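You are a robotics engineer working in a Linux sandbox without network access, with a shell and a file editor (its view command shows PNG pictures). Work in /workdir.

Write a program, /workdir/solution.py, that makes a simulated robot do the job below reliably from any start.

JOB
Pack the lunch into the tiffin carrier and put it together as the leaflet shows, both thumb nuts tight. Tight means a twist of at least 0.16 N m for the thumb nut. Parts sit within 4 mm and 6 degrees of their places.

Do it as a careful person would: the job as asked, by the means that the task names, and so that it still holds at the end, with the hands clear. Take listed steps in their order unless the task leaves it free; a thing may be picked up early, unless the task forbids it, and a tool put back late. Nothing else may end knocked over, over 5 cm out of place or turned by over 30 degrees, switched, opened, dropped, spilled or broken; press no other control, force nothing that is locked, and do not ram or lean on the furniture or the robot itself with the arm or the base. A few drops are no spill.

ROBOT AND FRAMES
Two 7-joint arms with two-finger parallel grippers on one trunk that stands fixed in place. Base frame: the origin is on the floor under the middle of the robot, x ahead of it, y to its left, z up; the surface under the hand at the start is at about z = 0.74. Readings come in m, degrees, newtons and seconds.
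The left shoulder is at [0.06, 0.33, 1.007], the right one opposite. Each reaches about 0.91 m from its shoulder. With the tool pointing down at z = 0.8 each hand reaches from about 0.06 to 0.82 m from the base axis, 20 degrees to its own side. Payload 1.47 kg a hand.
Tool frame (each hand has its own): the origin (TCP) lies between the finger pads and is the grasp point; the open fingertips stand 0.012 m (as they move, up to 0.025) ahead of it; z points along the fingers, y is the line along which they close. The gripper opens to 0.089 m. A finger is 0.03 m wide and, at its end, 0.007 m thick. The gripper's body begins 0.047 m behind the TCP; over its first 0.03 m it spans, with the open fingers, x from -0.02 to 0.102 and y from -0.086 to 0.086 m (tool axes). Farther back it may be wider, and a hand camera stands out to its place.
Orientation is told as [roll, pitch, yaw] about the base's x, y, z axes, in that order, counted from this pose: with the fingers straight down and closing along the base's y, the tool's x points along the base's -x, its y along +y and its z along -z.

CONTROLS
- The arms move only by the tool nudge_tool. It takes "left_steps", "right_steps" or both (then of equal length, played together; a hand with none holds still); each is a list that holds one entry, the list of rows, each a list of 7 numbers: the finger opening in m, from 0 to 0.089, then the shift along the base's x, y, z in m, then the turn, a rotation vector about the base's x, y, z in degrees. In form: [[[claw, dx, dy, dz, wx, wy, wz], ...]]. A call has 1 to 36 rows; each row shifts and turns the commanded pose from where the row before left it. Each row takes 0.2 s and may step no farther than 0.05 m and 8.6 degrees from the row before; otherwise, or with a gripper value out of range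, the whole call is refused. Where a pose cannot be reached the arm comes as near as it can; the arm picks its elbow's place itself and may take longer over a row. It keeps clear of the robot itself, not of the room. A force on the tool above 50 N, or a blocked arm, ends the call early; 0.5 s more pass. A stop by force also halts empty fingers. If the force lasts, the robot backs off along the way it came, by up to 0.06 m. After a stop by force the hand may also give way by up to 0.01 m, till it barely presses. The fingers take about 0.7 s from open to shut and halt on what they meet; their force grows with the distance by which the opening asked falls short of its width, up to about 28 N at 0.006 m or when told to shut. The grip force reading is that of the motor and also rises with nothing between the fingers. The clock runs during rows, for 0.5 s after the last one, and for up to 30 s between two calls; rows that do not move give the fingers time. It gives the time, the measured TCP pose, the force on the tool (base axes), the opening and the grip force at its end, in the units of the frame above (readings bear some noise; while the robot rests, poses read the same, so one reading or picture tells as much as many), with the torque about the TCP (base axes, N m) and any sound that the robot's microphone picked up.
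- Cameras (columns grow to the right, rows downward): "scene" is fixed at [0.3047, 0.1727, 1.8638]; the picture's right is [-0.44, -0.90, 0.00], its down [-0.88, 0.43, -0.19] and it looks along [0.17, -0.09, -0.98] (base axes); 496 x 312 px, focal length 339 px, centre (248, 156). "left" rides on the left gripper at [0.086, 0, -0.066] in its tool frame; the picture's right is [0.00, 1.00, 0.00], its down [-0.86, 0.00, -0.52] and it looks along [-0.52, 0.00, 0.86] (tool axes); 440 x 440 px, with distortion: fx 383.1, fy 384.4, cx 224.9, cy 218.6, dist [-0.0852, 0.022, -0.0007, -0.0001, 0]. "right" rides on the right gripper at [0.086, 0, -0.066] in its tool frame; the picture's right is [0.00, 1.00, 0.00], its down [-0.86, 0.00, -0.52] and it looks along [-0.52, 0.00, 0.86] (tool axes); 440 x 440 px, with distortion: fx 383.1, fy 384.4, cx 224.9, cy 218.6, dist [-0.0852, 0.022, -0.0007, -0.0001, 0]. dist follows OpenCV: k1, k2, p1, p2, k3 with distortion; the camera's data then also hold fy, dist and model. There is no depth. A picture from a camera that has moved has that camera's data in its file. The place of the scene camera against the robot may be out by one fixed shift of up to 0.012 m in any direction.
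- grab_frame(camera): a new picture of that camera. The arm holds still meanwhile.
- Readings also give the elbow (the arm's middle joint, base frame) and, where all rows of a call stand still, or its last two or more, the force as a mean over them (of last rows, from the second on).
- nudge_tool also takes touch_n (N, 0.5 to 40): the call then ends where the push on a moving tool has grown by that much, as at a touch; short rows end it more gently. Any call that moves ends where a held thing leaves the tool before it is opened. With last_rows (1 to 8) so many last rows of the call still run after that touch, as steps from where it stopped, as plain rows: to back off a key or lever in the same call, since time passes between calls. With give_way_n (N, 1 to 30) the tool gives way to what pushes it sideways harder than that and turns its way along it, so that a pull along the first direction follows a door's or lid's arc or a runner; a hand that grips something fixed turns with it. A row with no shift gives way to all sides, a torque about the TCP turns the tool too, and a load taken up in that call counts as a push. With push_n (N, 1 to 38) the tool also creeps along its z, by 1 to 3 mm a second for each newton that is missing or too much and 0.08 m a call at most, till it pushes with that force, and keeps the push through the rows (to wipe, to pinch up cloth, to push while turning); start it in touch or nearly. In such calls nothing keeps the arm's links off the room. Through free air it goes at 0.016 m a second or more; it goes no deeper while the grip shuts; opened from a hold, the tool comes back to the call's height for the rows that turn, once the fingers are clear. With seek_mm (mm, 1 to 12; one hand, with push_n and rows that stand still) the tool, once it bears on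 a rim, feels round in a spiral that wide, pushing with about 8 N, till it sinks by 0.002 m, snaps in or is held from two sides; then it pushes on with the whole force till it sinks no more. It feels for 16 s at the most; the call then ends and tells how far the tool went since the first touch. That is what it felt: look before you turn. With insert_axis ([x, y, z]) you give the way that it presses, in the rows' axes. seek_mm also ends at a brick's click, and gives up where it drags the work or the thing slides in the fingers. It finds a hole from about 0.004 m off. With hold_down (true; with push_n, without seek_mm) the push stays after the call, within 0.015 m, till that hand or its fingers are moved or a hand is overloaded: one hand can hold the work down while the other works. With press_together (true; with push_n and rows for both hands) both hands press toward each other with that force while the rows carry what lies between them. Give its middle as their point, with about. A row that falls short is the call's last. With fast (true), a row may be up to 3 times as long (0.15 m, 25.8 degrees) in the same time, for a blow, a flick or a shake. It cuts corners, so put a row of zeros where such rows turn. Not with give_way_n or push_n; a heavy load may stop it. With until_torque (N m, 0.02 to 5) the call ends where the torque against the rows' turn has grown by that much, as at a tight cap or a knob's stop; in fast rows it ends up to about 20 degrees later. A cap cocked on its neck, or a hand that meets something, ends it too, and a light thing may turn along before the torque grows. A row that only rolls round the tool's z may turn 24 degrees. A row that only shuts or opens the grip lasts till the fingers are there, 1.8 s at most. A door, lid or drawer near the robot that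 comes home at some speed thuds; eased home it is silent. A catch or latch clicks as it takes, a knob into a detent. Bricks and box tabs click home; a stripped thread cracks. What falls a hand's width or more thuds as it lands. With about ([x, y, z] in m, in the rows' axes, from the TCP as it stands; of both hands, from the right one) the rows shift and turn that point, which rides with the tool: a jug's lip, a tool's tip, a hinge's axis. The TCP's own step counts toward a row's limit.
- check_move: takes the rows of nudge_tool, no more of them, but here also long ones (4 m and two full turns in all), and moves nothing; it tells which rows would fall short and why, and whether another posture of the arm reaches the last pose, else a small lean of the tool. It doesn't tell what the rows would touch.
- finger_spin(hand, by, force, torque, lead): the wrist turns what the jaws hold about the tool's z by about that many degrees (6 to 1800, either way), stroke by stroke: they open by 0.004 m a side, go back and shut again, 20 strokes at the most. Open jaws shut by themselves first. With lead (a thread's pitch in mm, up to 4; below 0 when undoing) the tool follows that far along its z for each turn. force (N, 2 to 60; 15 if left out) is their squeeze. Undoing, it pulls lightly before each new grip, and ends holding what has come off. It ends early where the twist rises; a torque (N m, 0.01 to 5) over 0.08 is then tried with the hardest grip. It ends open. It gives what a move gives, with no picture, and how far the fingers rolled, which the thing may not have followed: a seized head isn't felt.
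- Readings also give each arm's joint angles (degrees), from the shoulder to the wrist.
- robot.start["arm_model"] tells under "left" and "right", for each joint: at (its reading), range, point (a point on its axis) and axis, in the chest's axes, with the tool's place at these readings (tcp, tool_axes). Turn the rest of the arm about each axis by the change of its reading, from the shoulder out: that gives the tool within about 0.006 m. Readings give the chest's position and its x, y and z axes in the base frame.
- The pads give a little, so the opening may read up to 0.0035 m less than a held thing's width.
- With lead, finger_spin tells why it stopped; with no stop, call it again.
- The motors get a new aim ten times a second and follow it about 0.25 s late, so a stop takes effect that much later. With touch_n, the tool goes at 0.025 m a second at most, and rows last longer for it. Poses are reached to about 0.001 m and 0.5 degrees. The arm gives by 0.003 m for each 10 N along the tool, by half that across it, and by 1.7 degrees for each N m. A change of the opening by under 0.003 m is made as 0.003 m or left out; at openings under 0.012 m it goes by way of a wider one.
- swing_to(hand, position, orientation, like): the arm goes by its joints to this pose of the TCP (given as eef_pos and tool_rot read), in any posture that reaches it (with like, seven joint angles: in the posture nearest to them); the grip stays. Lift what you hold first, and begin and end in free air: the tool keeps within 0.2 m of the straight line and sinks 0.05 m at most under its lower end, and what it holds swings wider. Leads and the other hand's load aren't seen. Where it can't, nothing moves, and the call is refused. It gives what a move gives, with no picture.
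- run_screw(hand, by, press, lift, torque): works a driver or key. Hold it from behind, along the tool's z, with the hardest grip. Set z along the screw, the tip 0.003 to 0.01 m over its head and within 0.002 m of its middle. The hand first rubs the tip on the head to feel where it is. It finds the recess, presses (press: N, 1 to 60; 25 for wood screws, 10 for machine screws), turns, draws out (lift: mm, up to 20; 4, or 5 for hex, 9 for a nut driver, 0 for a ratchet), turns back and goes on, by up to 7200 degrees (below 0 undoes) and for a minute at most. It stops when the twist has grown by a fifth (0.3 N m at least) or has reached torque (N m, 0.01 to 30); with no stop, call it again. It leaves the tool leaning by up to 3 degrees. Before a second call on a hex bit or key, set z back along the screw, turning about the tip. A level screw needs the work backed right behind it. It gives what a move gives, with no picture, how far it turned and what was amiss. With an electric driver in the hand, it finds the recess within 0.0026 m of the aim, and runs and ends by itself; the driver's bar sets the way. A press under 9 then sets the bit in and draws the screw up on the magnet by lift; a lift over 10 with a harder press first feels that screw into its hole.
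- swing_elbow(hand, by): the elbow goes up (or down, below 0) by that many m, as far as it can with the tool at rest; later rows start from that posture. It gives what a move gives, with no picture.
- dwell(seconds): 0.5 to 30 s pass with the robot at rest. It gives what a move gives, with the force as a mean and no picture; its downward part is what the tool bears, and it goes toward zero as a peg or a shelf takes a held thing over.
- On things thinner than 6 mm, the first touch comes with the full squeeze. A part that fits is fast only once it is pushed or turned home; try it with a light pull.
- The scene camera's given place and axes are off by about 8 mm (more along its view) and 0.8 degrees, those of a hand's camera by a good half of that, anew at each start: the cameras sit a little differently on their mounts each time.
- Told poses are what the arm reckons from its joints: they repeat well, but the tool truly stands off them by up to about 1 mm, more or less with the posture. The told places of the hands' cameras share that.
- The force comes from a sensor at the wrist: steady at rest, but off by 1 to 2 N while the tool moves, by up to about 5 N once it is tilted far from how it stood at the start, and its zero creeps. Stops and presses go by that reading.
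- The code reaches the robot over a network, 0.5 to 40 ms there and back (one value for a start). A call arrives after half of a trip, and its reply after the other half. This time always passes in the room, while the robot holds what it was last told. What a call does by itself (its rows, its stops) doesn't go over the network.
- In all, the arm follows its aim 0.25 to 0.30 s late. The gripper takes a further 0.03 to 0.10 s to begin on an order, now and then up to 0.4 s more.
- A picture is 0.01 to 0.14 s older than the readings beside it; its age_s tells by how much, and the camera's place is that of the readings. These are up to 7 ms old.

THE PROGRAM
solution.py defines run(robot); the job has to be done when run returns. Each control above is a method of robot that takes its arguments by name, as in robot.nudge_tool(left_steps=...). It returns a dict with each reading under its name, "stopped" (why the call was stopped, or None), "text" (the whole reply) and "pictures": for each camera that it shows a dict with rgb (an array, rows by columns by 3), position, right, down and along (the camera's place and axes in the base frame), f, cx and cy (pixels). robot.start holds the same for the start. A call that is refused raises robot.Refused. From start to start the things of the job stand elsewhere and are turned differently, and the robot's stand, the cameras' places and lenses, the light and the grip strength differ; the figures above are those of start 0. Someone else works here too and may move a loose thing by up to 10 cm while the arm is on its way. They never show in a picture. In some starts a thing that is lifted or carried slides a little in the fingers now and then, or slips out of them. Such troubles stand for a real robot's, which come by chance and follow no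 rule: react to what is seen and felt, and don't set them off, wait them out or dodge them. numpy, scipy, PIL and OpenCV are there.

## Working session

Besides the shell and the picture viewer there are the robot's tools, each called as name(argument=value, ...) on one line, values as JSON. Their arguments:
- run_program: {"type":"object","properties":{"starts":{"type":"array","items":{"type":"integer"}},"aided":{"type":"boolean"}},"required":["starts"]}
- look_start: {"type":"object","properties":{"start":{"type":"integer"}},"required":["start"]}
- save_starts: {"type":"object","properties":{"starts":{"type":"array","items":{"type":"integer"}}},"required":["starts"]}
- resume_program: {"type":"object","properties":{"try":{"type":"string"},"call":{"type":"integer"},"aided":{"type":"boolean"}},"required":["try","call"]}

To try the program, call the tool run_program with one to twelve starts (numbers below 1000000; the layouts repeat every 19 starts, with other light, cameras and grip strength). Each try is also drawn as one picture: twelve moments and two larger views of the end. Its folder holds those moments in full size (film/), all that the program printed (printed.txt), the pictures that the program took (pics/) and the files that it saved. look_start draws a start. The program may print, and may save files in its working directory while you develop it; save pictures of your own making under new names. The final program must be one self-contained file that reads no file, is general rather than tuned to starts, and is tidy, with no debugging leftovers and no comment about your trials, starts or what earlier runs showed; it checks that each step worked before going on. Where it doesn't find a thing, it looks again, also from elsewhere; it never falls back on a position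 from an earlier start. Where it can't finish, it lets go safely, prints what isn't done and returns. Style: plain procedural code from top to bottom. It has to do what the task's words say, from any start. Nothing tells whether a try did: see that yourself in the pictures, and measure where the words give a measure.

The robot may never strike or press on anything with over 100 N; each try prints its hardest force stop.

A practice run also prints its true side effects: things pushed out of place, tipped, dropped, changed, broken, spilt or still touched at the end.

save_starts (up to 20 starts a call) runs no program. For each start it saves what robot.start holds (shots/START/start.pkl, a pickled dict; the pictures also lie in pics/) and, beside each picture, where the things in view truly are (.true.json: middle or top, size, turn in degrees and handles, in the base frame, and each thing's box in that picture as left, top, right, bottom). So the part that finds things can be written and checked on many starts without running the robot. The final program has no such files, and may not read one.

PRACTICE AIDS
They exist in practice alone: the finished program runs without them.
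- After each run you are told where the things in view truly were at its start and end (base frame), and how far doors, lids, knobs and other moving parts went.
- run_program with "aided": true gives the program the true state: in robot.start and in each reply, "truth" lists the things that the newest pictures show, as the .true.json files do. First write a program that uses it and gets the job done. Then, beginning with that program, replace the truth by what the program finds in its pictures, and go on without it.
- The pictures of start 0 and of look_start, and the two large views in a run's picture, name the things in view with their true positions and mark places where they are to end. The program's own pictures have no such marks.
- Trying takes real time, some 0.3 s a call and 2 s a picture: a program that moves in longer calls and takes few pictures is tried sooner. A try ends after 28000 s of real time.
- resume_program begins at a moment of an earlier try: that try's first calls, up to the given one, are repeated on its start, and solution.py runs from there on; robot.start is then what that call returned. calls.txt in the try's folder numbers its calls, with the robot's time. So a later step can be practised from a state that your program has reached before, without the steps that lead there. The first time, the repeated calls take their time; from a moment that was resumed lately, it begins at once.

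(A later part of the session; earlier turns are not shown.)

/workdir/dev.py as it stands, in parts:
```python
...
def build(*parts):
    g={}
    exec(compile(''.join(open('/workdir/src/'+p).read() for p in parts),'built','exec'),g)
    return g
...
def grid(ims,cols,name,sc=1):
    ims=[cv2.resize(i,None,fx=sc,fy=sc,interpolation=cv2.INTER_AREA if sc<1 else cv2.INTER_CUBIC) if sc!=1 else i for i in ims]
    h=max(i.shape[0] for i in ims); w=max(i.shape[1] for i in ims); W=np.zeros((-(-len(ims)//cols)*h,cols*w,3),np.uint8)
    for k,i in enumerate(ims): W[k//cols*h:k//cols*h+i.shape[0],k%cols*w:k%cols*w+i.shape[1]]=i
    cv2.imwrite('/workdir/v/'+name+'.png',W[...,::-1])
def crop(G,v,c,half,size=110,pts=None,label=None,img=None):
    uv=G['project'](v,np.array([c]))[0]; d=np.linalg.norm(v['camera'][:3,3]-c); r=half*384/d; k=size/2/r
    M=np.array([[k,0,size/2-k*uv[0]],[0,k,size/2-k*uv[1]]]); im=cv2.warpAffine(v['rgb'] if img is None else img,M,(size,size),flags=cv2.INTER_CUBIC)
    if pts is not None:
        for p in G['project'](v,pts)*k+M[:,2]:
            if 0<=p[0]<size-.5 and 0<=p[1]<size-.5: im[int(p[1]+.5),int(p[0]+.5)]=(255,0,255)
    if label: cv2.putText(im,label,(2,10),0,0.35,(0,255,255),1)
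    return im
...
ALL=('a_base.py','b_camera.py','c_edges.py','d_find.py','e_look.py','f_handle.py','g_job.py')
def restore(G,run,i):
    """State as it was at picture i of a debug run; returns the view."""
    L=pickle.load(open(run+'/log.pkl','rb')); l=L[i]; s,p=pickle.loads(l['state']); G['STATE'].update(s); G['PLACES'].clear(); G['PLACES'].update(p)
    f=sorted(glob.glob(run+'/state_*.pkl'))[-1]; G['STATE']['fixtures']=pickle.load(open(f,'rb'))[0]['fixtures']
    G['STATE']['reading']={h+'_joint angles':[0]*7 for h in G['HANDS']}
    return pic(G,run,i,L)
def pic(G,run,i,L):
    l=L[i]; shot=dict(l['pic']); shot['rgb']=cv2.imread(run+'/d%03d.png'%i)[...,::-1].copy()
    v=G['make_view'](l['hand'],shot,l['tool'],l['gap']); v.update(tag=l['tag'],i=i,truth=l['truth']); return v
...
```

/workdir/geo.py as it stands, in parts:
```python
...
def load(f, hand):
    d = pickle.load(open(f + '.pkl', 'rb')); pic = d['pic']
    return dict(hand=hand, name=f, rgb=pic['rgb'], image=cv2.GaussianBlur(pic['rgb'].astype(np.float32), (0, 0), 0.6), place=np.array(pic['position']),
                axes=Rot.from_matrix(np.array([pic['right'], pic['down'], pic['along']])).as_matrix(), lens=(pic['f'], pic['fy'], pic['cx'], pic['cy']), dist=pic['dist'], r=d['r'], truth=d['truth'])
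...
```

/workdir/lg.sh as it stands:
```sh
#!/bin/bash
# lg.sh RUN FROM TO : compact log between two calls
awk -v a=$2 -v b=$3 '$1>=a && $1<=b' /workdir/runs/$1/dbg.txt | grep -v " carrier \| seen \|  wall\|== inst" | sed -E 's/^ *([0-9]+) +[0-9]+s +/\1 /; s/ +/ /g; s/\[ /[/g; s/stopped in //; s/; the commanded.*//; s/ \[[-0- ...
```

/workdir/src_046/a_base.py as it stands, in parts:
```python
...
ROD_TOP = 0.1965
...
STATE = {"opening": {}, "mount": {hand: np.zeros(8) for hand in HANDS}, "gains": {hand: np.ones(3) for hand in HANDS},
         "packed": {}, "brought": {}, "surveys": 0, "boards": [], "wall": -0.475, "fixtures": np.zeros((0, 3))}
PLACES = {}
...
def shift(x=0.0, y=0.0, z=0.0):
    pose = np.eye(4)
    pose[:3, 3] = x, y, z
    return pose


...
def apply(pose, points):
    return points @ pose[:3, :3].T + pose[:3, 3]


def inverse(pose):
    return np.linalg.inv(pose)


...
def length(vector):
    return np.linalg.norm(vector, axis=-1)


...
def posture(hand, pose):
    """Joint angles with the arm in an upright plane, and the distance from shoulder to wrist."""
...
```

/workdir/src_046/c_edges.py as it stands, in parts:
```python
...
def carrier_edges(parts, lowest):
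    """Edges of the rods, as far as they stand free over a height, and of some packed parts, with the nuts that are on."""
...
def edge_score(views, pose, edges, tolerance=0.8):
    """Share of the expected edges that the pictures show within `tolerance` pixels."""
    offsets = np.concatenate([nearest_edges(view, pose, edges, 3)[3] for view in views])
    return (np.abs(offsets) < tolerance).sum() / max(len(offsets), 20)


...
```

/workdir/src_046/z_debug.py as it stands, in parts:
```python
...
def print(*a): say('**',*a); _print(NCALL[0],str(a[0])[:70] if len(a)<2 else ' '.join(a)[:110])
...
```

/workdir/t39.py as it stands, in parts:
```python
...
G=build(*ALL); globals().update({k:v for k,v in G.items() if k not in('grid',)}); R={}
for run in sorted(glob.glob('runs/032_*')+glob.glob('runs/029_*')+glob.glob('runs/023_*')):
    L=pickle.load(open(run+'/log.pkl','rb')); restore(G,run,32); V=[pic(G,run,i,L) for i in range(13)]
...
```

run_program(starts=[57,58,59,60,61,62,64,65,66,67,68,69], aided=true)

```text
start 57: the program ran to its end; ended at 2566 s after 1855 calls; force stops 0; side effects: none; picture: runs/047_start57/film.png
truly, at the start (base frame, m): tiffin frame middle [0.596, 0.069, 0.838], turned -32.0 degrees; green tier middle [0.408, 0.451, 0.776], turned -153.0 degrees; yellow tier middle [0.634, 0.271, 0.776], turned -11.0 degrees; pink tier middle [0.657, 0.457, 0.776], turned 14.0 degrees; sticky rice parcel middle [0.423, -0.163, 0.764], turned 107.0 degrees; dressing pot middle [0.395, -0.271, 0.765], turned -109.0 degrees; sticky rice parcel middle [0.42, 0.003, 0.754], turned 122.0 degrees; peanut pot middle [0.39, -0.391, 0.76], turned 72.0 degrees; noodle salad helping middle [0.523, -0.135, 0.765], turned 87.0 degrees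; tiffin lid middle [0.554, -0.302, 0.764], turned 87.0 degrees; carrying handle middle [0.665, -0.208, 0.788], turned 87.0 degrees; thumb nut middle [0.748, -0.041, 0.747], turned 174.0 degrees; thumb nut middle [0.584, -0.137, 0.757], turned 162.0 degrees; tier board middle [0.532, 0.354, 0.745], turned -86.0 degrees; lunch board middle [0.538, -0.231, 0.745], turned -93.0 degrees
truly, at the end (base frame, m): tiffin frame middle [0.56, 0.038, 0.838], turned -79.0 degrees; green tier middle [0.561, 0.037, 0.771], turned 100.0 degrees; yellow tier middle [0.56, 0.039, 0.819], turned -80.0 degrees; pink tier middle [0.561, 0.039, 0.867], turned -79.0 degrees; tiffin lid middle [0.56, 0.038, 0.901], turned 126.0 degrees; carrying handle middle [0.56, 0.039, 0.921], turned 101.0 degrees; thumb nut middle [0.575, -0.038, 0.93], turned -31.0 degrees; thumb nut middle [0.546, 0.114, 0.93], turned 171.0 degrees; tier board middle [0.532, 0.354, 0.745], turned -86.0 degrees
632 Setback: dropped pink tier.
787 Setback: dropped noodles.
875 Setback: the lid is not held as it should be.
1151 Setback: dropped nut 1.
1850 The carrier is packed and both nuts are tight.

start 58: the program ran to its end; ended at 1133 s after 858 calls; force stops 0; side effects: none; picture: runs/047_start58/film.png
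truly, at the start (base frame, m): tiffin frame middle [0.634, -0.022, 0.838], turned 176.0 degrees; green tier middle [0.466, 0.349, 0.776], turned -133.0 degrees; yellow tier middle [0.529, 0.171, 0.776], turned -178.0 degrees; pink tier middle [0.754, 0.304, 0.776], turned -54.0 degrees; sticky rice parcel middle [0.665, 0.089, 0.76], turned -88.0 degrees; dressing pot middle [0.417, -0.074, 0.755], turned -129.0 degrees; sticky rice parcel middle [0.404, -0.378, 0.759], turned -80.0 degrees; peanut pot middle [0.643, -0.301, 0.765], turned 178.0 degrees; noodle salad helping middle [0.528, -0.198, 0.765], turned -142.0 degrees; tiffin lid middle [0.595, -0.402, 0.764], turned 86.0 degrees; carrying handle middle [0.706, -0.308, 0.788], turned 86.0 degrees; thumb nut middle [0.641, -0.126, 0.747], turned 77.0 degrees; thumb nut middle [0.767, -0.207, 0.747], turned 43.0 degrees; lunch board middle [0.579, -0.331, 0.745], turned -94.0 degrees
truly, at the end (base frame, m): yellow tier middle [0.529, 0.171, 0.776], turned -178.0 degrees; pink tier middle [0.754, 0.304, 0.776], turned -54.0 degrees; sticky rice parcel middle [0.528, -0.541, 0.754], turned -24.0 degrees; tiffin lid middle [0.595, -0.402, 0.764], turned 86.0 degrees; carrying handle middle [0.706, -0.308, 0.788], turned 86.0 degrees
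211 Setback: dropped green tier.
385 Setback: the parcel 1 does not go into its tier.
499 Setback: the parcel 1 does not go into its tier.
605 Setback: the parcel 1 does not go into its tier.
717 Setback: the parcel 1 does not go into its tier.
829 Setback: the parcel 1 does not go into its tier.
829 Not done (gave up after 5 attempts): parcel 1, parcel 2, yellow tier, red pot, blue pot, pink tier, noodles, l

start 59: the program ran to its end; ended at 2310 s after 1631 calls; force stops 0; side effects: rice parcel was dropped, not set down; tiffin lid was dropped, not set down; tier green was dropped, not set down; picture: runs/047_start59/film.png
truly, at the start (base frame, m): tiffin frame middle [0.525, 0.02, 0.838], turned -90.0 degrees; green tier middle [0.407, 0.385, 0.776], turned 177.0 degrees; yellow tier middle [0.402, 0.211, 0.776], turned -12.0 degrees; pink tier middle [0.582, 0.298, 0.776], turned 87.0 degrees; sticky rice parcel middle [0.348, 0.024, 0.754], turned 145.0 degrees; dressing pot middle [0.423, -0.057, 0.755], turned -12.0 degrees; sticky rice parcel middle [0.321, -0.078, 0.754], turned -155.0 degrees; peanut pot middle [0.377, -0.425, 0.761], turned -178.0 degrees; noodle salad helping middle [0.47, -0.165, 0.765], turned 90.0 degrees; tiffin lid middle [0.51, -0.33, 0.764], turned 90.0 degrees; carrying handle middle [0.615, -0.23, 0.788], turned 90.0 degrees; thumb nut middle [0.55, -0.095, 0.747], turned 106.0 degrees; thumb nut middle [0.467, -0.43, 0.747], turned -23.0 degrees; tier board middle [0.483, 0.303, 0.745], turned -93.0 degrees; lunch board middle [0.49, -0.26, 0.745], turned -90.0 degrees; tiffin leaflet middle [0.787, -0.016, 0.873], turned -92.0 degrees
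truly, at the end (base frame, m): tiffin frame middle [0.513, 0.049, 0.838], turned -73.0 degrees; yellow tier middle [0.513, 0.049, 0.819], turned -72.0 degrees; pink tier middle [0.512, 0.049, 0.867], turned 107.0 degrees; tiffin lid middle [0.513, 0.05, 0.901], turned 167.0 degrees; carrying handle middle [0.513, 0.049, 0.921], turned 107.0 degrees; thumb nut middle [0.49, 0.123, 0.93], turned -131.0 degrees; tier board middle [0.483, 0.303, 0.745], turned -93.0 degrees; lunch board middle [0.49, -0.26, 0.745], turned -90.0 degrees
201 Setback: dropped green tier.
313 Setback: dropped parcel 1.
855 Setback: the lid slipped out of the fingers.
943 Setback: dropped lid.
1098 Setback: the handle slipped out of the fingers.
1626 The carrier is packed and both nuts are tight.

start 60: the program ran to its end; ended at 1121 s after 854 calls; force stops 0; side effects: none; picture: runs/047_start60/film.png
truly, at the start (base frame, m): tiffin frame middle [0.416, 0.119, 0.838], turned -79.0 degrees; green tier middle [0.326, 0.511, 0.776], turned -159.0 degrees; yellow tier middle [0.343, 0.323, 0.776], turned -90.0 degrees; pink tier middle [0.562, 0.433, 0.776], turned 111.0 degrees; sticky rice parcel middle [0.414, -0.335, 0.759], turned 6.0 degrees; dressing pot middle [0.5, -0.038, 0.765], turned 138.0 degrees; sticky rice parcel middle [0.267, 0.111, 0.754], turned 126.0 degrees; peanut pot middle [0.293, -0.344, 0.755], turned 97.0 degrees; noodle salad helping middle [0.42, -0.065, 0.765], turned 90.0 degrees; tiffin lid middle [0.469, -0.208, 0.764], turned 1.0 degrees; carrying handle middle [0.565, -0.13, 0.788], turned 90.0 degrees; thumb nut middle [0.261, -0.22, 0.747], turned 165.0 degrees; thumb nut middle [0.336, -0.192, 0.757], turned 68.0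 degrees; tier board middle [0.44, 0.416, 0.745], turned -89.0 degrees; lunch board middle [0.44, -0.16, 0.745], turned -90.0 degrees
truly, at the end (base frame, m): tiffin frame middle [0.416, 0.119, 0.838], turned -79.0 degrees; green tier middle [0.415, 0.119, 0.771], turned 101.0 degrees; yellow tier middle [0.343, 0.323, 0.776], turned -90.0 degrees; pink tier middle [0.562, 0.433, 0.776], turned 111.0 degrees; sticky rice parcel middle [0.56, 0.211, 0.754], turned -13.0 degrees; dressing pot middle [0.5, -0.038, 0.765], turned 138.0 degrees; sticky rice parcel middle [0.419, 0.091, 0.787], turned -81.0 degrees; peanut pot middle [0.293, -0.344, 0.755], turned 97.0 degrees; noodle salad helping middle [0.42, -0.065, 0.765], turned 90.0 degrees; tiffin lid middle [0.469, -0.208, 0.764], turned 1.0 degrees; carrying handle middle [0.565, -0.13, 0.788], turned 90.0 degrees; thumb nut middle [0.261, -0.22, 0.747], turned 165.0 degrees; thumb nut middle [0.336, -0.192, 0.757], turned 68.0 degrees; tier board middle [0.44, 0.416, 0.745], turned -89.0 degrees
301 Setback: dropped parcel 2.
473 Setback: the parcel 2 does not go into its tier.
593 Setback: the parcel 2 does not go into its tier.
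711 Setback: the parcel 2 does not go into its tier.
825 Setback: the parcel 2 does not go into its tier.
825 Not done (gave up after 5 attempts): parcel 2, yellow tier, red pot, blue pot, pink tier, noodles, lid, handle

start 61: the program ran to its end; ended at 4069 s after 3087 calls; force stops 0; side effects: none; picture: runs/047_start61/film.png
truly, at the start (base frame, m): tiffin frame middle [0.642, 0.112, 0.838], turned -113.0 degrees; green tier middle [0.541, 0.513, 0.776], turned -111.0 degrees; yellow tier middle [0.557, 0.33, 0.776], turned -176.0 degrees; pink tier middle [0.737, 0.345, 0.776], turned 86.0 degrees; sticky rice parcel middle [0.692, -0.049, 0.764], turned 89.0 degrees; dressing pot middle [0.462, -0.209, 0.76], turned -87.0 degrees; sticky rice parcel middle [0.486, 0.13, 0.754], turned -77.0 degrees; peanut pot middle [0.613, -0.344, 0.755], turned -136.0 degrees; noodle salad helping middle [0.62, -0.065, 0.765], turned 90.0 degrees; tiffin lid middle [0.66, -0.23, 0.764], turned 90.0 degrees; carrying handle middle [0.765, -0.13, 0.788], turned 90.0 degrees; thumb nut middle [0.83, 0.029, 0.747], turned 123.0 degrees; thumb nut middle [0.478, 0.045, 0.747], turned -87.0 degrees; lunch board middle [0.64, -0.16, 0.745], turned -90.0 degrees; tier board middle [0.632, 0.412, 0.745], turned -86.0 degrees
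truly, at the end (base frame, m): tiffin frame middle [0.608, 0.087, 0.838], turned -119.0 degrees; green tier middle [0.608, 0.087, 0.771], turned 60.0 degrees; yellow tier middle [0.609, 0.088, 0.819], turned 62.0 degrees; pink tier middle [0.609, 0.087, 0.867], turned -119.0 degrees; tiffin lid middle [0.611, 0.086, 0.901], turned 43.0 degrees; carrying handle middle [0.609, 0.087, 0.921], turned 61.0 degrees; thumb nut middle [0.645, 0.155, 0.93], turned 43.0 degrees; thumb nut middle [0.571, 0.02, 0.93], turned 96.0 degrees; tier board middle [0.632, 0.412, 0.745], turned -86.0 degrees
505 Setback: dropped parcel 2.
722 Setback: dropped yellow tier.
1543 Setback: dropped nut 2.
2156 Setback: the nut 2 does not come tight on its seat.
2786 Setback: the nut 2 does not come tight on its seat.
3082 The carrier is packed and both nuts are tight.

start 62: the program ran to its end; ended at 3044 s after 2341 calls; force stops 0; side effects: none; picture: runs/047_start62/film.png
truly, at the start (base frame, m): tiffin frame middle [0.573, 0.078, 0.838], turned -5.0 degrees; green tier middle [0.498, 0.458, 0.776], turned -6.0 degrees; yellow tier middle [0.485, 0.275, 0.776], turned 177.0 degrees; pink tier middle [0.681, 0.326, 0.776], turned 176.0 degrees; sticky rice parcel middle [0.472, -0.199, 0.764], turned 168.0 degrees; dressing pot middle [0.393, -0.315, 0.755], turned -138.0 degrees; sticky rice parcel middle [0.636, -0.04, 0.761], turned -138.0 degrees; peanut pot middle [0.461, -0.41, 0.755], turned -53.0 degrees; noodle salad helping middle [0.586, -0.13, 0.765], turned 11.0 degrees; tiffin lid middle [0.588, -0.275, 0.764], turned 91.0 degrees; carrying handle middle [0.691, -0.173, 0.788], turned 91.0 degrees; thumb nut middle [0.771, -0.142,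 0.747], turned 62.0 degrees; thumb nut middle [0.747, -0.029, 0.747], turned 176.0 degrees; lunch board middle [0.566, -0.205, 0.745], turned -89.0 degrees
truly, at the end (base frame, m): tiffin frame middle [0.497, 0.049, 0.838], turned -73.0 degrees; green tier middle [0.498, 0.05, 0.771], turned -73.0 degrees; yellow tier middle [0.485, 0.275, 0.776], turned 177.0 degrees; pink tier middle [0.681, 0.326, 0.776], turned 176.0 degrees; sticky rice parcel middle [0.489, 0.078, 0.766], turned -73.0 degrees; dressing pot middle [0.393, -0.315, 0.755], turned -138.0 degrees; sticky rice parcel middle [0.468, -0.192, 0.776], turned 79.0 degrees; peanut pot middle [0.461, -0.41, 0.755], turned -53.0 degrees; noodle salad helping middle [0.586, -0.13, 0.765], turned 11.0 degrees; tiffin lid middle [0.588, -0.275, 0.764], turned 91.0 degrees; carrying handle middle [0.691, -0.173, 0.788], turned 91.0 degrees; thumb nut middle [0.771, -0.142, 0.747], turned 62.0 degrees; thumb nut middle [0.747, -0.029, 0.747], turned 176.0 degrees; tier board middle [0.617, 0.368, 0.745], turned -95.0 degrees
343 Setback: dropped parcel 2.
832 Setback: the parcel 2 slipped out of the fingers.
1332 Setback: the parcel 2 could not be taken in a useful way.
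1827 Setback: the parcel 2 could not be taken in a useful way.
2336 Setback: the parcel 2 could not be taken in a useful way.
2336 Not done (gave up after 5 attempts): parcel 2, yellow tier, red pot, blue pot, pink tier, noodles, lid, handle

start 64: the program ran to its end; ended at 3637 s after 3064 calls; force stops 0; side effects: none; picture: runs/047_start64/film.png
truly, at the start (base frame, m): tiffin frame middle [0.504, 0.11, 0.838], turned -88.0 degrees; green tier middle [0.351, 0.474, 0.776], turned 180.0 degrees; yellow tier middle [0.355, 0.298, 0.776], turned 166.0 degrees; pink tier middle [0.531, 0.395, 0.776], turned 90.0 degrees; sticky rice parcel middle [0.391, 0.026, 0.754], turned 115.0 degrees; dressing pot middle [0.497, -0.037, 0.765], turned 150.0 degrees; sticky rice parcel middle [0.617, -0.087, 0.754], turned 176.0 degrees; peanut pot middle [0.618, -0.217, 0.755], turned -71.0 degrees; noodle salad helping middle [0.42, -0.065, 0.765], turned 90.0 degrees; tiffin lid middle [0.46, -0.23, 0.764], turned 90.0 degrees; carrying handle middle [0.565, -0.13, 0.788], turned 90.0 degrees; thumb nut middle [0.634, 0.225, 0.747], turned 141.0 degrees; thumb nut middle [0.324, -0.336, 0.747], turned 106.0 degrees; lunch board middle [0.44, -0.16, 0.745], turned -90.0 degrees; tier board middle [0.431, 0.396, 0.745], turned -90.0 degrees; tiffin leaflet middle [0.792, 0.117, 0.873], turned -82.0 degrees
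truly, at the end (base frame, m): tiffin frame middle [0.421, 0.135, 0.838], turned -129.0 degrees; green tier middle [0.419, 0.135, 0.771], turned 51.0 degrees; yellow tier middle [0.421, 0.135, 0.819], turned 51.0 degrees; pink tier middle [0.531, 0.395, 0.776], turned 90.0 degrees; dressing pot middle [0.438, 0.156, 0.815], turned -128.0 degrees; peanut pot middle [0.545, -0.35, 0.755], turned -165.0 degrees; noodle salad helping middle [0.42, -0.065, 0.765], turned 90.0 degrees; tiffin lid middle [0.46, -0.23, 0.764], turned 90.0 degrees; carrying handle middle [0.565, -0.13, 0.788], turned 90.0 degrees; thumb nut middle [0.634, 0.225, 0.747], turned 141.0 degrees; thumb nut middle [0.324, -0.336, 0.747], turned 106.0 degrees; tier board middle [0.431, 0.396, 0.745], turned -90.0 degrees
476 Setback: dropped yellow tier.
1107 Setback: the blue pot could not be taken in a useful way.
1582 Setback: the blue pot could not be taken in a useful way.
2079 Setback: the blue pot could not be taken in a useful way.
2560 Setback: the blue pot could not be taken in a useful way.
3059 Setback: the blue pot could not be taken in a useful way.
3059 Not done (gave up after 5 attempts): blue pot, pink tier, noodles, lid, handle, nut 1, nut 2, tightening the n

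start 65: the program ran to its end; ended at 1205 s after 932 calls; force stops 0; side effects: none; picture: runs/047_start65/film.png
truly, at the start (base frame, m): tiffin frame middle [0.545, 0.155, 0.838], turned 16.0 degrees; green tier middle [0.422, 0.504, 0.776], turned -171.0 degrees; yellow tier middle [0.49, 0.331, 0.776], turned 10.0 degrees; pink tier middle [0.615, 0.534, 0.776], turned -168.0 degrees; sticky rice parcel middle [0.313, 0.129, 0.754], turned 21.0 degrees; dressing pot middle [0.404, -0.048, 0.765], turned -19.0 degrees; sticky rice parcel middle [0.322, -0.182, 0.759], turned 5.0 degrees; peanut pot middle [0.313, -0.032, 0.755], turned -179.0 degrees; noodle salad helping middle [0.501, 0.005, 0.765], turned 175.0 degrees; tiffin lid middle [0.51, -0.18, 0.764], turned 90.0 degrees; carrying handle middle [0.615, -0.08, 0.788], turned 90.0 degrees; thumb nut middle [0.349, 0.197, 0.747], turned -176.0 degrees; thumb nut middle [0.357, -0.286, 0.747], turned 29.0 degrees; lunch board middle [0.49, -0.11, 0.745], turned -90.0 degrees; tier board middle [0.513, 0.439, 0.745], turned -81.0 degrees
truly, at the end (base frame, m): tiffin frame middle [0.465, 0.146, 0.838], turned 126.0 degrees; green tier middle [0.465, 0.145, 0.771], turned 125.0 degrees; yellow tier middle [0.465, 0.146, 0.819], turned -54.0 degrees; pink tier middle [0.615, 0.534, 0.776], turned -168.0 degrees; tiffin lid middle [0.51, -0.18, 0.764], turned 90.0 degrees; carrying handle middle [0.615, -0.08, 0.788], turned 90.0 degrees; thumb nut middle [0.349, 0.197, 0.747], turned -176.0 degrees; thumb nut middle [0.357, -0.286, 0.747], turned 29.0 degrees; tier board middle [0.513, 0.439, 0.745], turned -81.0 degrees
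591 Setback: dropped blue pot.
678 Setback: the blue pot is not where it was.
765 Setback: the blue pot is not where it was.
846 Setback: the blue pot is not where it was.
927 Setback: the blue pot is not where it was.
927 Not done (gave up after 5 attempts): blue pot, pink tier, noodles, lid, handle, nut 1, nut 2, tightening the n

start 66: the program ran to its end; ended at 2681 s after 1989 calls; force stops 0; side effects: none; picture: runs/047_start66/film.png
truly, at the start (base frame, m): tiffin frame middle [0.647, 0.009, 0.838], turned 156.0 degrees; green tier middle [0.508, 0.359, 0.776], turned -167.0 degrees; yellow tier middle [0.544, 0.209, 0.776], turned -167.0 degrees; pink tier middle [0.735, 0.397, 0.776], turned -64.0 degrees; sticky rice parcel middle [0.443, -0.172, 0.764], turned -135.0 degrees; dressing pot middle [0.429, -0.305, 0.762], turned -118.0 degrees; sticky rice parcel middle [0.457, -0.398, 0.764], turned 94.0 degrees; peanut pot middle [0.44, -0.084, 0.755], turned -108.0 degrees; noodle salad helping middle [0.57, -0.185, 0.765], turned -61.0 degrees; tiffin lid middle [0.61, -0.33, 0.764], turned 90.0 degrees; carrying handle middle [0.715, -0.23, 0.788], turned 90.0 degrees; thumb nut middle [0.502, -0.257, 0.757], turned 180.0 degrees; thumb nut middle [0.464, -0.456, 0.747], turned 37.0 degrees; lunch board middle [0.59, -0.26, 0.745], turned -90.0 degrees
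truly, at the end (base frame, m): tiffin frame middle [0.524, 0.017, 0.838], turned 94.0 degrees; green tier middle [0.524, 0.017, 0.771], turned 94.0 degrees; yellow tier middle [0.525, 0.018, 0.819], turned 94.0 degrees; pink tier middle [0.525, 0.017, 0.867], turned -86.0 degrees; tiffin lid middle [0.526, 0.017, 0.901], turned 125.0 degrees; carrying handle middle [0.524, 0.017, 0.921], turned 94.0 degrees; thumb nut middle [0.53, -0.06, 0.93], turned 180.0 degrees; thumb nut middle [0.519, 0.094, 0.93], turned -58.0 degrees
205 Setback: dropped green tier.
582 Setback: the red pot slipped out of the fingers.
972 Setback: dropped noodles.
1326 Setback: dropped nut 2.
1415 Setback: the nut 2 slipped out of the fingers.
1612 Setback: the nut 2 slipped out of the fingers.
1984 The carrier is packed and both nuts are tight.

start 67: the program ran to its end; ended at 2722 s after 2000 calls; force stops 0; side effects: none; picture: runs/047_start67/film.png
truly, at the start (base frame, m): tiffin frame middle [0.546, 0.118, 0.838], turned -79.0 degrees; green tier middle [0.467, 0.492, 0.776], turned 178.0 degrees; yellow tier middle [0.461, 0.338, 0.776], turned 178.0 degrees; pink tier middle [0.666, 0.463, 0.776], turned -121.0 degrees; sticky rice parcel middle [0.699, 0.056, 0.754], turned -20.0 degrees; dressing pot middle [0.373, -0.278, 0.761], turned 165.0 degrees; sticky rice parcel middle [0.421, 0.122, 0.754], turned -39.0 degrees; peanut pot middle [0.454, -0.062, 0.765], turned 73.0 degrees; noodle salad helping middle [0.522, -0.084, 0.765], turned 90.0 degrees; tiffin lid middle [0.56, -0.23, 0.764], turned 90.0 degrees; carrying handle middle [0.665, -0.13, 0.788], turned 90.0 degrees; thumb nut middle [0.371, -0.012, 0.747], turned -179.0 degrees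; thumb nut middle [0.439, 0.044, 0.747], turned 165.0 degrees; tier board middle [0.544, 0.411, 0.745], turned -92.0 degrees; lunch board middle [0.54, -0.16, 0.745], turned -90.0 degrees
truly, at the end (base frame, m): tiffin frame middle [0.561, 0.079, 0.838], turned -64.0 degrees; green tier middle [0.56, 0.078, 0.771], turned 116.0 degrees; yellow tier middle [0.561, 0.079, 0.819], turned 116.0 degrees; pink tier middle [0.56, 0.079, 0.867], turned 116.0 degrees; tiffin lid middle [0.56, 0.081, 0.901], turned 101.0 degrees; carrying handle middle [0.56, 0.079, 0.921], turned 116.0 degrees; thumb nut middle [0.527, 0.148, 0.93], turned -95.0 degrees; tier board middle [0.544, 0.411, 0.745], turned -92.0 degrees
399 Setback: dropped yellow tier.
616 Setback: dropped red pot.
1092 Setback: dropped handle.
1184 Setback: the handle slipped out of the fingers.
1273 Setback: the handle slipped out of the fingers.
1481 Setback: the handle slipped out of the fingers.
1995 The carrier is packed and both nuts are tight.

start 68: the program ran to its end; ended at 2276 s after 1657 calls; force stops 0; side effects: none; picture: runs/047_start68/film.png
truly, at the start (base frame, m): tiffin frame middle [0.662, 0.069, 0.838], turned 7.0 degrees; green tier middle [0.491, 0.378, 0.776], turned 78.0 degrees; yellow tier middle [0.448, 0.122, 0.771], turned -95.0 degrees; pink tier middle [0.753, 0.38, 0.776], turned 64.0 degrees; sticky rice parcel middle [0.426, -0.067, 0.754], turned -126.0 degrees; dressing pot middle [0.496, -0.122, 0.765], turned 166.0 degrees; sticky rice parcel middle [0.464, -0.401, 0.764], turned 94.0 degrees; peanut pot middle [0.423, -0.308, 0.76], turned -177.0 degrees; noodle salad helping middle [0.601, -0.204, 0.765], turned -25.0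 degrees; tiffin lid middle [0.6, -0.339, 0.764], turned 178.0 degrees; carrying handle middle [0.715, -0.23, 0.788], turned 90.0 degrees; thumb nut middle [0.793, -0.192, 0.747], turned -6.0 degrees; thumb nut middle [0.416, -0.216, 0.747], turned 147.0 degrees; lunch board middle [0.59, -0.26, 0.745], turned -90.0 degrees; tier board middle [0.597, 0.327, 0.745], turned -89.0 degrees
truly, at the end (base frame, m): tiffin frame middle [0.559, -0.001, 0.838], turned 91.0 degrees; green tier middle [0.558, -0.001, 0.771], turned 90.0 degrees; yellow tier middle [0.559, 0.0, 0.819], turned -89.0 degrees; pink tier middle [0.56, -0.001, 0.867], turned -89.0 degrees; tiffin lid middle [0.56, 0.0, 0.901], turned -152.0 degrees; carrying handle middle [0.558, -0.001, 0.921], turned 91.0 degrees; thumb nut middle [0.098, 0.197, 0.053], turned 174.0 degrees; tier board middle [0.597, 0.327, 0.745], turned -89.0 degrees
478 Setback: dropped red pot.
801 Setback: dropped pink tier.
1311 Setback: dropped nut 2.
1405 Setback: the right camera cannot be brought to see [0.83 0.54 0.75].
1475 Setback: the nut 2 is not where it was.
1568 Setback: the right camera cannot be brought to see [0.83 0.55 0.75].
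1652 Setback: the nut 2 is not where it was.
1652 Not done (gave up after 5 attempts): nut 2, tightening the nuts

start 69: the program ran to its end; ended at 3136 s after 2346 calls; force stops 0; side effects: none; picture: runs/047_start69/film.png
truly, at the start (base frame, m): tiffin frame middle [0.625, 0.17, 0.838], turned -90.0 degrees; green tier middle [0.504, 0.528, 0.776], turned 179.0 degrees; yellow tier middle [0.448, 0.25, 0.771], turned -91.0 degrees; pink tier middle [0.682, 0.446, 0.776], turned 89.0 degrees; sticky rice parcel middle [0.42, -0.143, 0.76], turned 94.0 degrees; dressing pot middle [0.485, -0.052, 0.765], turned 104.0 degrees; sticky rice parcel middle [0.519, 0.096, 0.754], turned -81.0 degrees; peanut pot middle [0.407, -0.235, 0.755], turned -101.0 degrees; noodle salad helping middle [0.57, -0.015, 0.765], turned 90.0 degrees; tiffin lid middle [0.593, -0.2, 0.764], turned 73.0 degrees; carrying handle middle [0.715, -0.08, 0.788], turned 90.0 degrees; thumb nut middle [0.728, 0.235, 0.747], turned 124.0 degrees; thumb nut middle [0.727, 0.076, 0.747], turned -152.0 degrees; lunch board middle [0.59, -0.11, 0.745], turned -90.0 degrees; tier board middle [0.582, 0.449, 0.745], turned -91.0 degrees
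truly, at the end (base frame, m): tiffin frame middle [0.531, -0.047, 0.848], turned -105.0 degrees; green tier middle [0.53, -0.047, 0.781], turned 75.0 degrees; yellow tier middle [0.532, -0.047, 0.829], turned -105.0 degrees; pink tier middle [0.531, -0.047, 0.877], turned 75.0 degrees; tiffin lid middle [0.531, -0.047, 0.911], turned 73.0 degrees; carrying handle middle [0.532, -0.047, 0.931], turned 75.0 degrees; thumb nut middle [0.551, 0.028, 0.94], turned 72.0 degrees; thumb nut middle [0.512, -0.121, 0.94], turned 170.0 degrees; tier board middle [0.582, 0.449, 0.745], turned -91.0 degrees
636 Setback: dropped blue pot.
729 Setback: the blue pot slipped out of the fingers.
887 Setback: dropped pink tier.
1115 Setback: dropped lid.
1325 Setback: the nut 1 slipped out of the fingers.
1600 Setback: the nut 2 slipped out of the fingers.
1840 Setback: the nut 2 slipped out of the fingers.
1926 Setback: the nut 2 slipped out of the fingers.
2341 The carrier is packed and both nuts are tight.
```

```bash
cd /workdir; ./lg.sh 047_start58 195 500 | head -50; echo; ./lg.sh 047_start60 215 600 | head -50
```

```text
208 take left green tier fit True c0.01 at [0.466 0.35 0.776] err [-0.2 0.7 0. ] y-0.3 t0/0 gap 0.0053 25.1
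211 DROP green tier 1.0
211 ** Setback: dropped green tier.
275 survey parcel 1 [0. -1. -2.] 4 14
285 confirm green tier m0.88 fit [-0.1 0.7 -0.2] 0 t0 seat [0.8 0.6 0. ] y-0.7 t0/0
301 look right parcel 1 at [0.405 -0.378 0.759] err [0.7 -0.3 0.4] y-1.0 t11/14
309 near parcel 1 True 70 m0.71 d1.5
321 take right parcel 1 move True c0.53 at [0.405 -0.379 0.758] err [0.8 -1.1 -1. ] y0.8 t12/14 gap 0.0508 4.4
325 held 71 moved [0. 0. 0.] [0. 0. -0.] m0.05 [0.6 -0.8 -0.8] y0.6 t0/6
329 lower 25.0 left 0.6 z 0.7724
336 put parcel 1 [0.528 -0.542 0.74 ]
351 look right parcel 1 at [0.528 -0.542 0.754] err [0.5 -1.1 0. ] y-0.3 t0/0
359 near parcel 1 True 78 m0.96 d1.5
373 take right parcel 1 fit True c0.00 at [0.529 -0.542 0.754] err [0.8 -1. 0. ] y-0.7 t0/0 gap 0.0504 4.6
376 held 79 moved [0. 0. 0.] [-0. -0. 0.] m0.00 [1.3 -0.6 -0.1] y0.4 t7/7
385 lower 163.8 left 41.8 z 0.828
385 ** Setback: the parcel 1 does not go into its tier.
392 held 80 moved [0. 0. 0.] [0. 0. -0.] m0.00 [-0.7 -0.6 2.4] y0.3 t0/0
402 lower 25.0 left 2.6 z 0.7745
409 put parcel 1 [0.528 -0.542 0.74 ]
454 survey frame [-10. -1. 0.] 0 0
454 survey parcel 2 [1. 0. -2.] 15 21
469 look right parcel 1 at [0.529 -0.542 0.754] err [0.7 -0.6 0. ] y-0.0 t0/0
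477 near parcel 1 True 100 m0.96 d1.3
491 take right parcel 1 fit True c0.00 at [0.529 -0.541 0.754] err [0.8 -0.4 0. ] y0.0 t0/0 gap 0.0508 4.1
494 held 101 moved [-0. -0. 0.] [0. -0. -0.] m0.03 [0. 0.2 0.8] y-0.5 t7/7
499 lower 164.1 left 43.0 z 0.8288
499 ** Setback: the parcel 1 does not go into its tier.

217 near parcel 1 True 46 m0.83 d1.4
231 take right parcel 1 fit True c0.01 at [0.413 -0.335 0.757] err [-1.2 -0.3 -1.9] y0.9 t5/11 gap 0.052 7.8
234 held 47 moved [-0. 0. 0.] [0. -0. 0.] m0.00 [1.5 -0.6 -1.6] y0.3 t7/14
245 lower 163.0 left 0.9 z 0.7872
261 confirm parcel 1 m0.71 fit [-0.1 0.1 0. ] -0 t0 seat [0.7 -0.7 0. ] y0.3 t0/0
276 look right parcel 2 at [0.268 0.111 0.754] err [0.6 -0.5 0. ] y-0.3 t0/0
284 near parcel 2 True 57 m1.00 d1.6
298 take right parcel 2 fit True c0.07 at [0.268 0.111 0.754] err [0.5 -0.2 0. ] y0.1 t0/0 gap 0.0508 3.7
301 DROP parcel 2 0.7
301 ** Setback: dropped parcel 2.
346 survey parcel 2 [-3. -2. -7.] 24 93
355 confirm parcel 2 m0.16 fit [-1.3 5.6 0. ] -6 t0 seat [4.8 -1.1 -21. ] y6.2 t0/93
370 look right parcel 2 at [0.417 0.081 0.778] err [-0.2 -9.8 -9. ] y88.9 t22/93
374 take right parcel 2 move False c1.89 at [0.417 0.081 0.778] err [-0.2 -9.8 -9. ] y88.9 t22/93 gap 0.0888 0.1
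392 look left parcel 2 at [0.408 0.147 0.771] err [-1.2 0.5 4.8] y-2.3 t20/0
400 near parcel 2 True 86 m0.29 d1.2
410 take left parcel 2 move True c1.94 at [0.408 0.147 0.771] err [-0.9 0.3 4.6] y-1.8 t20/0 gap 0.0512 5.1
414 held 87 moved [-0. 0. 0.] [0. 0. -0.] m0.00 [1.7 1. 4.4] y1.5 t0/20
417 lower 25.0 left 13.4 z 0.7889
424 put parcel 2 [0.56 0.21 0.74]
439 look left parcel 2 at [0.559 0.208 0.754] err [-0.8 -0.1 0. ] y0.5 t0/0
447 near parcel 2 True 94 m1.00 d2.4
461 take left parcel 2 fit True c0.00 at [0.559 0.208 0.754] err [-0.6 -0.2 0. ] y0.3 t0/0 gap 0.0504 4.4
464 held 95 moved [-0. -0. 0.] [0. -0. -0.] m0.04 [-0.8 0.8 0. ] y0.3 t7/7
473 lower 163.1 left 67.5 z 0.8538
473 ** Setback: the parcel 2 does not go into its tier.
480 held 96 moved [-0. 0. 0.] [-0. -0. -0.] m0.00 [-1.3 -0.5 5.6] y-0.5 t0/0
490 lower 25.0 left 5.6 z 0.777
497 put parcel 2 [0.56 0.21 0.74]
557 look left parcel 2 at [0.56 0.21 0.754] err [0.4 0.2 0. ] y0.2 t0/0
565 near parcel 2 True 116 m1.00 d2.2
581 take left parcel 2 fit True c0.00 at [0.56 0.21 0.754] err [0.4 0.2 0. ] y-0.3 t0/0 gap 0.0504 5.5
584 held 117 moved [0. 0. 0.] [-0. 0. -0.] m0.07 [-1. -0.2 0.1] y-0.6 t7/7
593 lower 163.1 left 69.4 z 0.8559
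593 ** Setback: the parcel 2 does not go into its tier.
600 held 118 moved [0. 0. 0.] [0. -0. 0.] m0.00 [-0.7 -0.4 3.2] y-0.6 t0/0
```

```bash
cd /workdir && ./lg.sh 047_start62 340 1000 | grep -v "near\|lower\|held" | head -40; echo; ./lg.sh 047_start64 640 900 | grep -v "near\|lower\|held"| head -20; echo;  ./lg.sh 047_start65 585 770 | head
```

```text
341 take right parcel 2 fit True c0.22 at [0.635 -0.039 0.761] err [-0.5 1.2 -0. ] y0.4 t11/13 gap 0.0512 5.3
343 DROP parcel 2 0.0
343 ** Setback: dropped parcel 2.
388 survey parcel 2 [-9. 9. 14.] 16 90
397 confirm parcel 2 m0.00 fit [0. 0. 0.] -0 t0 seat [16.2 -55. 0. ] y0.2 t0/0
412 look right parcel 2 at [0.58 0.001 0.766] err [-1.4 1.4 -0. ] y-3.4 t86/90
432 take right parcel 2 turn True c1.32 at [0.58 0.001 0.766] err [-1.2 1.4 0.1] y-3.3 t85/90 gap 0.0368 4.4
453 put parcel 2 [0.484 -0.194 0.776]
468 look right parcel 2 at [0.469 -0.19 0.776] err [-1.6 1.5 0.1] y-3.7 t93/90
492 take right parcel 2 turn True c1.04 at [0.47 -0.19 0.776] err [-1.2 1.7 0.4] y-2.5 t95/90 gap 0.0368 5.2
511 put parcel 2 [0.484 -0.194 0.778]
526 look right parcel 2 at [0.465 -0.191 0.776] err [-1. 1.4 0. ] y-4.3 t92/90
550 take right parcel 2 turn True c1.04 at [0.466 -0.19 0.777] err [-0.4 1.7 0.9] y-2.1 t94/90 gap 0.0372 3.6
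571 put parcel 2 [0.477 -0.175 0.777]
586 look right parcel 2 at [0.465 -0.19 0.776] err [-1.7 -0.6 -0. ] y-2.5 t91/90
608 take right parcel 2 turn True c1.03 at [0.465 -0.189 0.775] err [-1.7 -0.4 -1.2] y-3.3 t92/90 gap 0.0368 5.9
629 put parcel 2 [0.484 -0.194 0.777]
644 look right parcel 2 at [0.467 -0.191 0.776] err [1.2 1.3 0.2] y-5.6 t87/90
662 take right parcel 2 turn True c1.04 at [0.467 -0.191 0.777] err [1.3 1.5 1. ] y-4.2 t86/90 gap 0.0368 4.3
683 put parcel 2 [0.483 -0.183 0.776]
698 look right parcel 2 at [0.466 -0.189 0.776] err [-2.4 0.2 0.1] y9.6 t94/90
722 take right parcel 2 turn True c1.01 at [0.466 -0.189 0.776] err [-2. -0.1 0.3] y8.0 t95/90 gap 0.0368 3.8
741 put parcel 2 [0.484 -0.194 0.779]
756 look right parcel 2 at [0.466 -0.191 0.776] err [-1.6 1.8 0. ] y-4.5 t95/90
780 take right parcel 2 turn True c1.04 at [0.467 -0.191 0.777] err [-1. 2.3 0.9] y-2.6 t95/90 gap 0.0372 3.7
797 put parcel 2 [0.484 -0.194 0.779]
812 look right parcel 2 at [0.467 -0.191 0.776] err [-1.6 1.2 -0. ] y-5.7 t92/90
832 ** Setback: the parcel 2 slipped out of the fingers.
895 look right parcel 2 at [0.47 -0.193 0.776] err [0.9 1.2 0.1] y-5.3 t91/90
919 take right parcel 2 turn True c1.05 at [0.47 -0.193 0.777] err [1.1 1.4 0.8] y-5.0 t89/90 gap 0.0368 4.5
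936 put parcel 2 [0.483 -0.167 0.777]
951 look right parcel 2 at [0.467 -0.174 0.776] err [-0.5 -0.1 0. ] y0.5 t95/90
973 take right parcel 2 turn True c1.00 at [0.468 -0.173 0.777] err [-0.5 0.6 0.7] y1.0 t96/90 gap 0.0372 3.4
988 put parcel 2 [0.484 -0.177 0.779]

666 confirm red pot m0.89 fit [0.1 -0.8 -1.1] 0 t2 seat [0. 0.8 0.5] y0.0 t0/0
682 look right blue pot at [0.618 -0.217 0.756] err [-0.2 -0.2 0.5] y0.0 t0/0
704 take right blue pot fit True c0.01 at [0.618 -0.217 0.756] err [-0.2 -0.1 0.5] y0.0 t0/0 gap 0.042 17.7
725 put blue pot [0.544 -0.35 0.74 ]
740 look right blue pot at [0.544 -0.351 0.756] err [-0.5 -0.5 0.5] y0.0 t0/0
756 take right blue pot fit True c0.00 at [0.545 -0.351 0.756] err [-0.4 -0.5 0.5] y0.0 t0/0 gap 0.042 16.5
777 put blue pot [0.544 -0.35 0.74 ]
792 look right blue pot at [0.544 -0.351 0.756] err [-0.7 -0.8 0.5] y0.0 t0/0
814 take right blue pot fit True c0.00 at [0.544 -0.351 0.756] err [-0.6 -0.9 0.5] y0.0 t0/0 gap 0.0416 17.1
835 put blue pot [0.544 -0.35 0.74 ]
850 look right blue pot at [0.544 -0.351 0.756] err [-0.3 -0.8 0.5] y0.0 t0/0
872 take right blue pot fit True c0.00 at [0.544 -0.351 0.756] err [-0.3 -0.5 0.5] y0.0 t0/0 gap 0.0416 17.7
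887 put blue pot [0.544 -0.35 0.74 ]

588 take left blue pot fit True c0.01 at [0.313 -0.032 0.756] err [-0.1 0.3 0.5] y0.0 t0/0 gap 0.0416 17.3
591 DROP blue pot 1.0
591 ** Setback: dropped blue pot.
663 confirm blue pot m0.14 fit [-1.7 0.8 -0.3] -0 t4 seat [16.5 18.8 -7.5] y0.0 t0/62
678 ** Setback: the blue pot is not where it was.
741 survey blue pot [-119. -182. -68.] 0 62
750 confirm blue pot m0.16 fit [-4.1 -0.5 0.7] -0 t3 seat [16.4 19.1 -7.5] y0.0 t0/62
765 ** Setback: the blue pot is not where it was.
```

```bash
cd /workdir && awk '$1>=336 && $1<=392' runs/047_start58/dbg.txt | cut -c1-220; sed -n 374,388p runs/047_start58/calls.txt | tr '\n' ';'; cat > t42.py <<'EOF'
from dev import *
G=build(*ALL); globals().update({k:v for k,v in G.items() if k not in('grid',)}); run='/workdir/runs/047_start58'
L=pickle.load(open(run+'/log.pkl','rb')); v=restore(G,run,79); F=PLACES['frame']; T=v['tool']; print(T.round(3),F.round(3),posture('right',T))
T2=shift(z=.828-T[2,3])@T
for s in(1,-1): print(apply(inverse(T2),apply(F,np.array([s*.077,0,ROD_TOP]))).round(4))
grid([pic(G,run,i,L)['rgb'] for i in (74,79,80)],3,'a')
EOF
python t42.py
```

```text
 336  444s put parcel 1 [ 0.528 -0.542  0.74 ]
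 345  454s carrier right 75 [0.5165 0.0051 0.74  ] 98.59 m0.59/0.43  [-9.5 -0.9  0.2] y7.6 t0/0
 351  462s look right parcel 1 at [ 0.528 -0.542  0.754] err [ 0.5 -1.1  0. ] y-0.3 t0/0
 359  473s   near parcel 1 True 78 m0.96 d1.5
 373  493s take right parcel 1 fit True c0.00 at [ 0.529 -0.542  0.754] err [ 0.8 -1.   0. ] y-0.7 t0/0 gap 0.0504 4.6
 376  497s held 79 moved [0. 0. 0.] [-0. -0.  0.] m0.00  [ 1.3 -0.6 -0.1] y0.4 t7/7
 376  497s   seen 0.72
 385  511s   lower 163.8 left 41.8 z 0.828 [-0.5, -0.1, -0.4] [0.03, -0.05, 0.04]
 385  511s ** Setback: the parcel 1 does not go into its tier.
 392  521s held 80 moved [0. 0. 0.] [ 0.  0. -0.] m0.00  [-0.7 -0.6  2.4] y0.3 t0/0
374 495.5 s swing_to;375 497.0 s nudge_tool;376 497.0 s grab_frame;377 498.4 s nudge_tool;378 499.1 s nudge_tool;379 500.0 s nudge_tool;380 500.8 s nudge_tool;381 501.7 s nudge_tool;382 502.4 s nudge_tool;383 503.3 s nudge_tool;384 504.1 s nudge_tool;385 511.1 s nudge_tool;386 512.4 s nudge_tool;387 513.7 s nudge_tool;388 514.9 s nudge_tool;[[-0.144  0.982 -0.119  0.514]
 [ 0.99   0.144 -0.014  0.034]
 [ 0.003 -0.12  -0.993  1.001]
 [ 0.     0.     0.     1.   ]] [[-0.149 -0.989  0.     0.517]
 [ 0.989 -0.149  0.     0.005]
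 [ 0.     0.     1.     0.74 ]
 [ 0.     0.     0.     1.   ]] (array([ 37.25277801,  27.16722945,   0.        ,  73.97774505,
         0.        ,  84.80376554, -61.24161284]), np.float64(0.586024727237569))
[ 0.0483 -0.0149 -0.1073]
[-0.1057 -0.0142 -0.1079]
```

View /workdir/v/a.png

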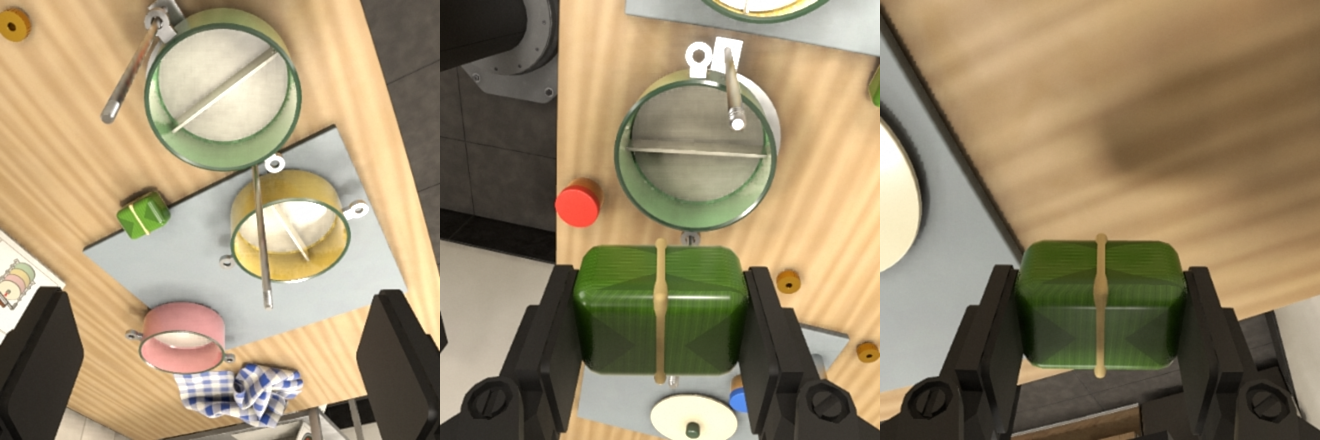

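```bash
cd /workdir && cat > t43.py <<'EOF'
"""per-rod scores of all carrier measurements"""
from dev import *
G=build(*ALL); globals().update({k:v for k,v in G.items() if k not in('grid',)})
R=[]
for run in sorted(glob.glob('runs/032_*')+glob.glob('runs/047_*')):
    L=pickle.load(open(run+'/log.pkl','rb')); n=0
    for i in range(2,len(L)-1):
        if L[i]['tag']=='carrier' and L[i+1]['tag']!='carrier':
            n+=1
            if n>34: break
            s,p=pickle.loads(L[i+1]['state']); STATE.update(s); PLACES.clear(); PLACES.update(p)
            V=[pic(G,run,j,L) for j in (i-2,i-1,i)]; E=carrier_edges((),.11); F=PLACES['frame']
            sc=[edge_score(V,F,E[E[:,0]*k>0],2.0) for k in(1,-1)]
            T=[t for v in V for t in v['truth'] if t['name']=='tiffin frame']
            e=length(F[:2,3]-T[0]['centre'][:2])*1e3 if T else -1
            R.append((min(sc),e,run[5:],i,len(s['packed'])))
R.sort()
print([ (round(r[0],2),round(r[1]),r[2][-2:],r[3],r[4]) for r in R if r[1]<3][:25]); print([ (round(r[0],2),round(r[1]),r[2][-2:],r[3],r[4]) for r in R if r[1]>=3]); print(len(R),np.percentile([r[0] for r in R],[5,25,50]))
EOF
python t43.py | sed 's/np.float64//g'
```

```text
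[((0.29), 1, '56', 313, 10), ((0.35), 1, '56', 263, 10), ((0.35), 1, '61', 290, 12), ((0.36), 1, '56', 240, 10), ((0.36), 1, '56', 288, 10), ((0.4), 0, '61', 303, 12), ((0.44), 1, '56', 352, 11), ((0.45), 1, '56', 368, 11), ((0.46), 0, '56', 384, 11), ((0.55), 1, '57', 272, 10), ((0.56), 2, '56', 215, 10), ((0.58), 1, '68', 230, 11), ((0.61), 1, '57', 256, 10), ((0.61), 1, '54', 214, 10), ((0.62), 1, '57', 240, 10), ((0.62), 1, '68', 311, 11), ((0.65), 1, '53', 130, 7), ((0.65), 1, '57', 283, 11), ((0.65), 1, '50', 171, 11), ((0.65), 1, '68', 217, 10), ((0.66), 0, '57', 167, 8), ((0.67), 0, '57', 209, 10), ((0.67), 1, '68', 209, 10), ((0.67), 1, '53', 170, 10), ((0.67), 1, '53', 163, 10)]
[((0.17), 10, '58', 96, 1), ((0.17), 10, '58', 66, 1), ((0.18), 10, '58', 74, 1), ((0.19), 9, '58', 118, 1), ((0.2), 9, '58', 140, 1), ((0.21), 9, '58', 162, 1)]
428 [0.63128788 0.81666667 0.86419753]
```

```bash
cd /workdir && cat t33.py; python - <<'EOF'
from dev import *
G=build(*ALL); globals().update({k:v for k,v in G.items() if k not in('grid',)})
ims=[]
for r,c,a,b in (('047_start60',[.419,.091,.787],346,374),('047_start65',[.465,.105,.82],654,679)):
    run='/workdir/runs/'+r; L=pickle.load(open(run+'/log.pkl','rb'))
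    I=[i for i,l in enumerate(L) if a<=l['call']<=b]; print(I,[L[i]['tag'] for i in I]); I=I[:3]+[i for i in I if L[i]['tag'][:4] in('look','hove')]
    for i in (I+I)[:6]:
        v=restore(G,run,i); ims.append(crop(G,v,np.array(c),.07,220,label=str(i)))
grid(ims,6,'a')
EOF
```

```text
from dev import *
G=build(*ALL); run='/workdir/runs/'+sys.argv[1]; name=sys.argv[2]; a,b=map(int,sys.argv[3:5]); half=float(sys.argv[5]) if len(sys.argv)>5 else .12
L=pickle.load(open(run+'/log.pkl','rb')); ims=[]
idx=[i for i,l in enumerate(L) if a<=l['call']<=b]; restore(G,run,idx[0])
for i in idx:
    v=pic(G,run,i,L); ts=[t for t in v['truth'] if NAMES.get(t['name'])==name]
    if ts:
        uv=G['project'](v,np.array([ts[0]['centre']]))[0]
        if 30<uv.min() and uv.max()<410: ims.append(crop(G,v,ts[0]['centre'],half,300,label='%d %s'%(i,v['tag']))); t=ts[0]
print(t); grid(ims[:12],6,'a')
[70, 71, 72, 73, 74, 75, 76, 77, 78, 79] ['survey', 'carrier', 'carrier', 'carrier', 'carrier', 'carrier', 'carrier', 'look parcel 2', 'look parcel 2', 'hover parcel 2']
[123, 124, 125, 126, 127, 128, 129, 130, 131] ['held red pot', 'carrier', 'carrier', 'carrier', 'carrier', 'carrier', 'carrier', 'look blue pot', 'look blue pot']
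```

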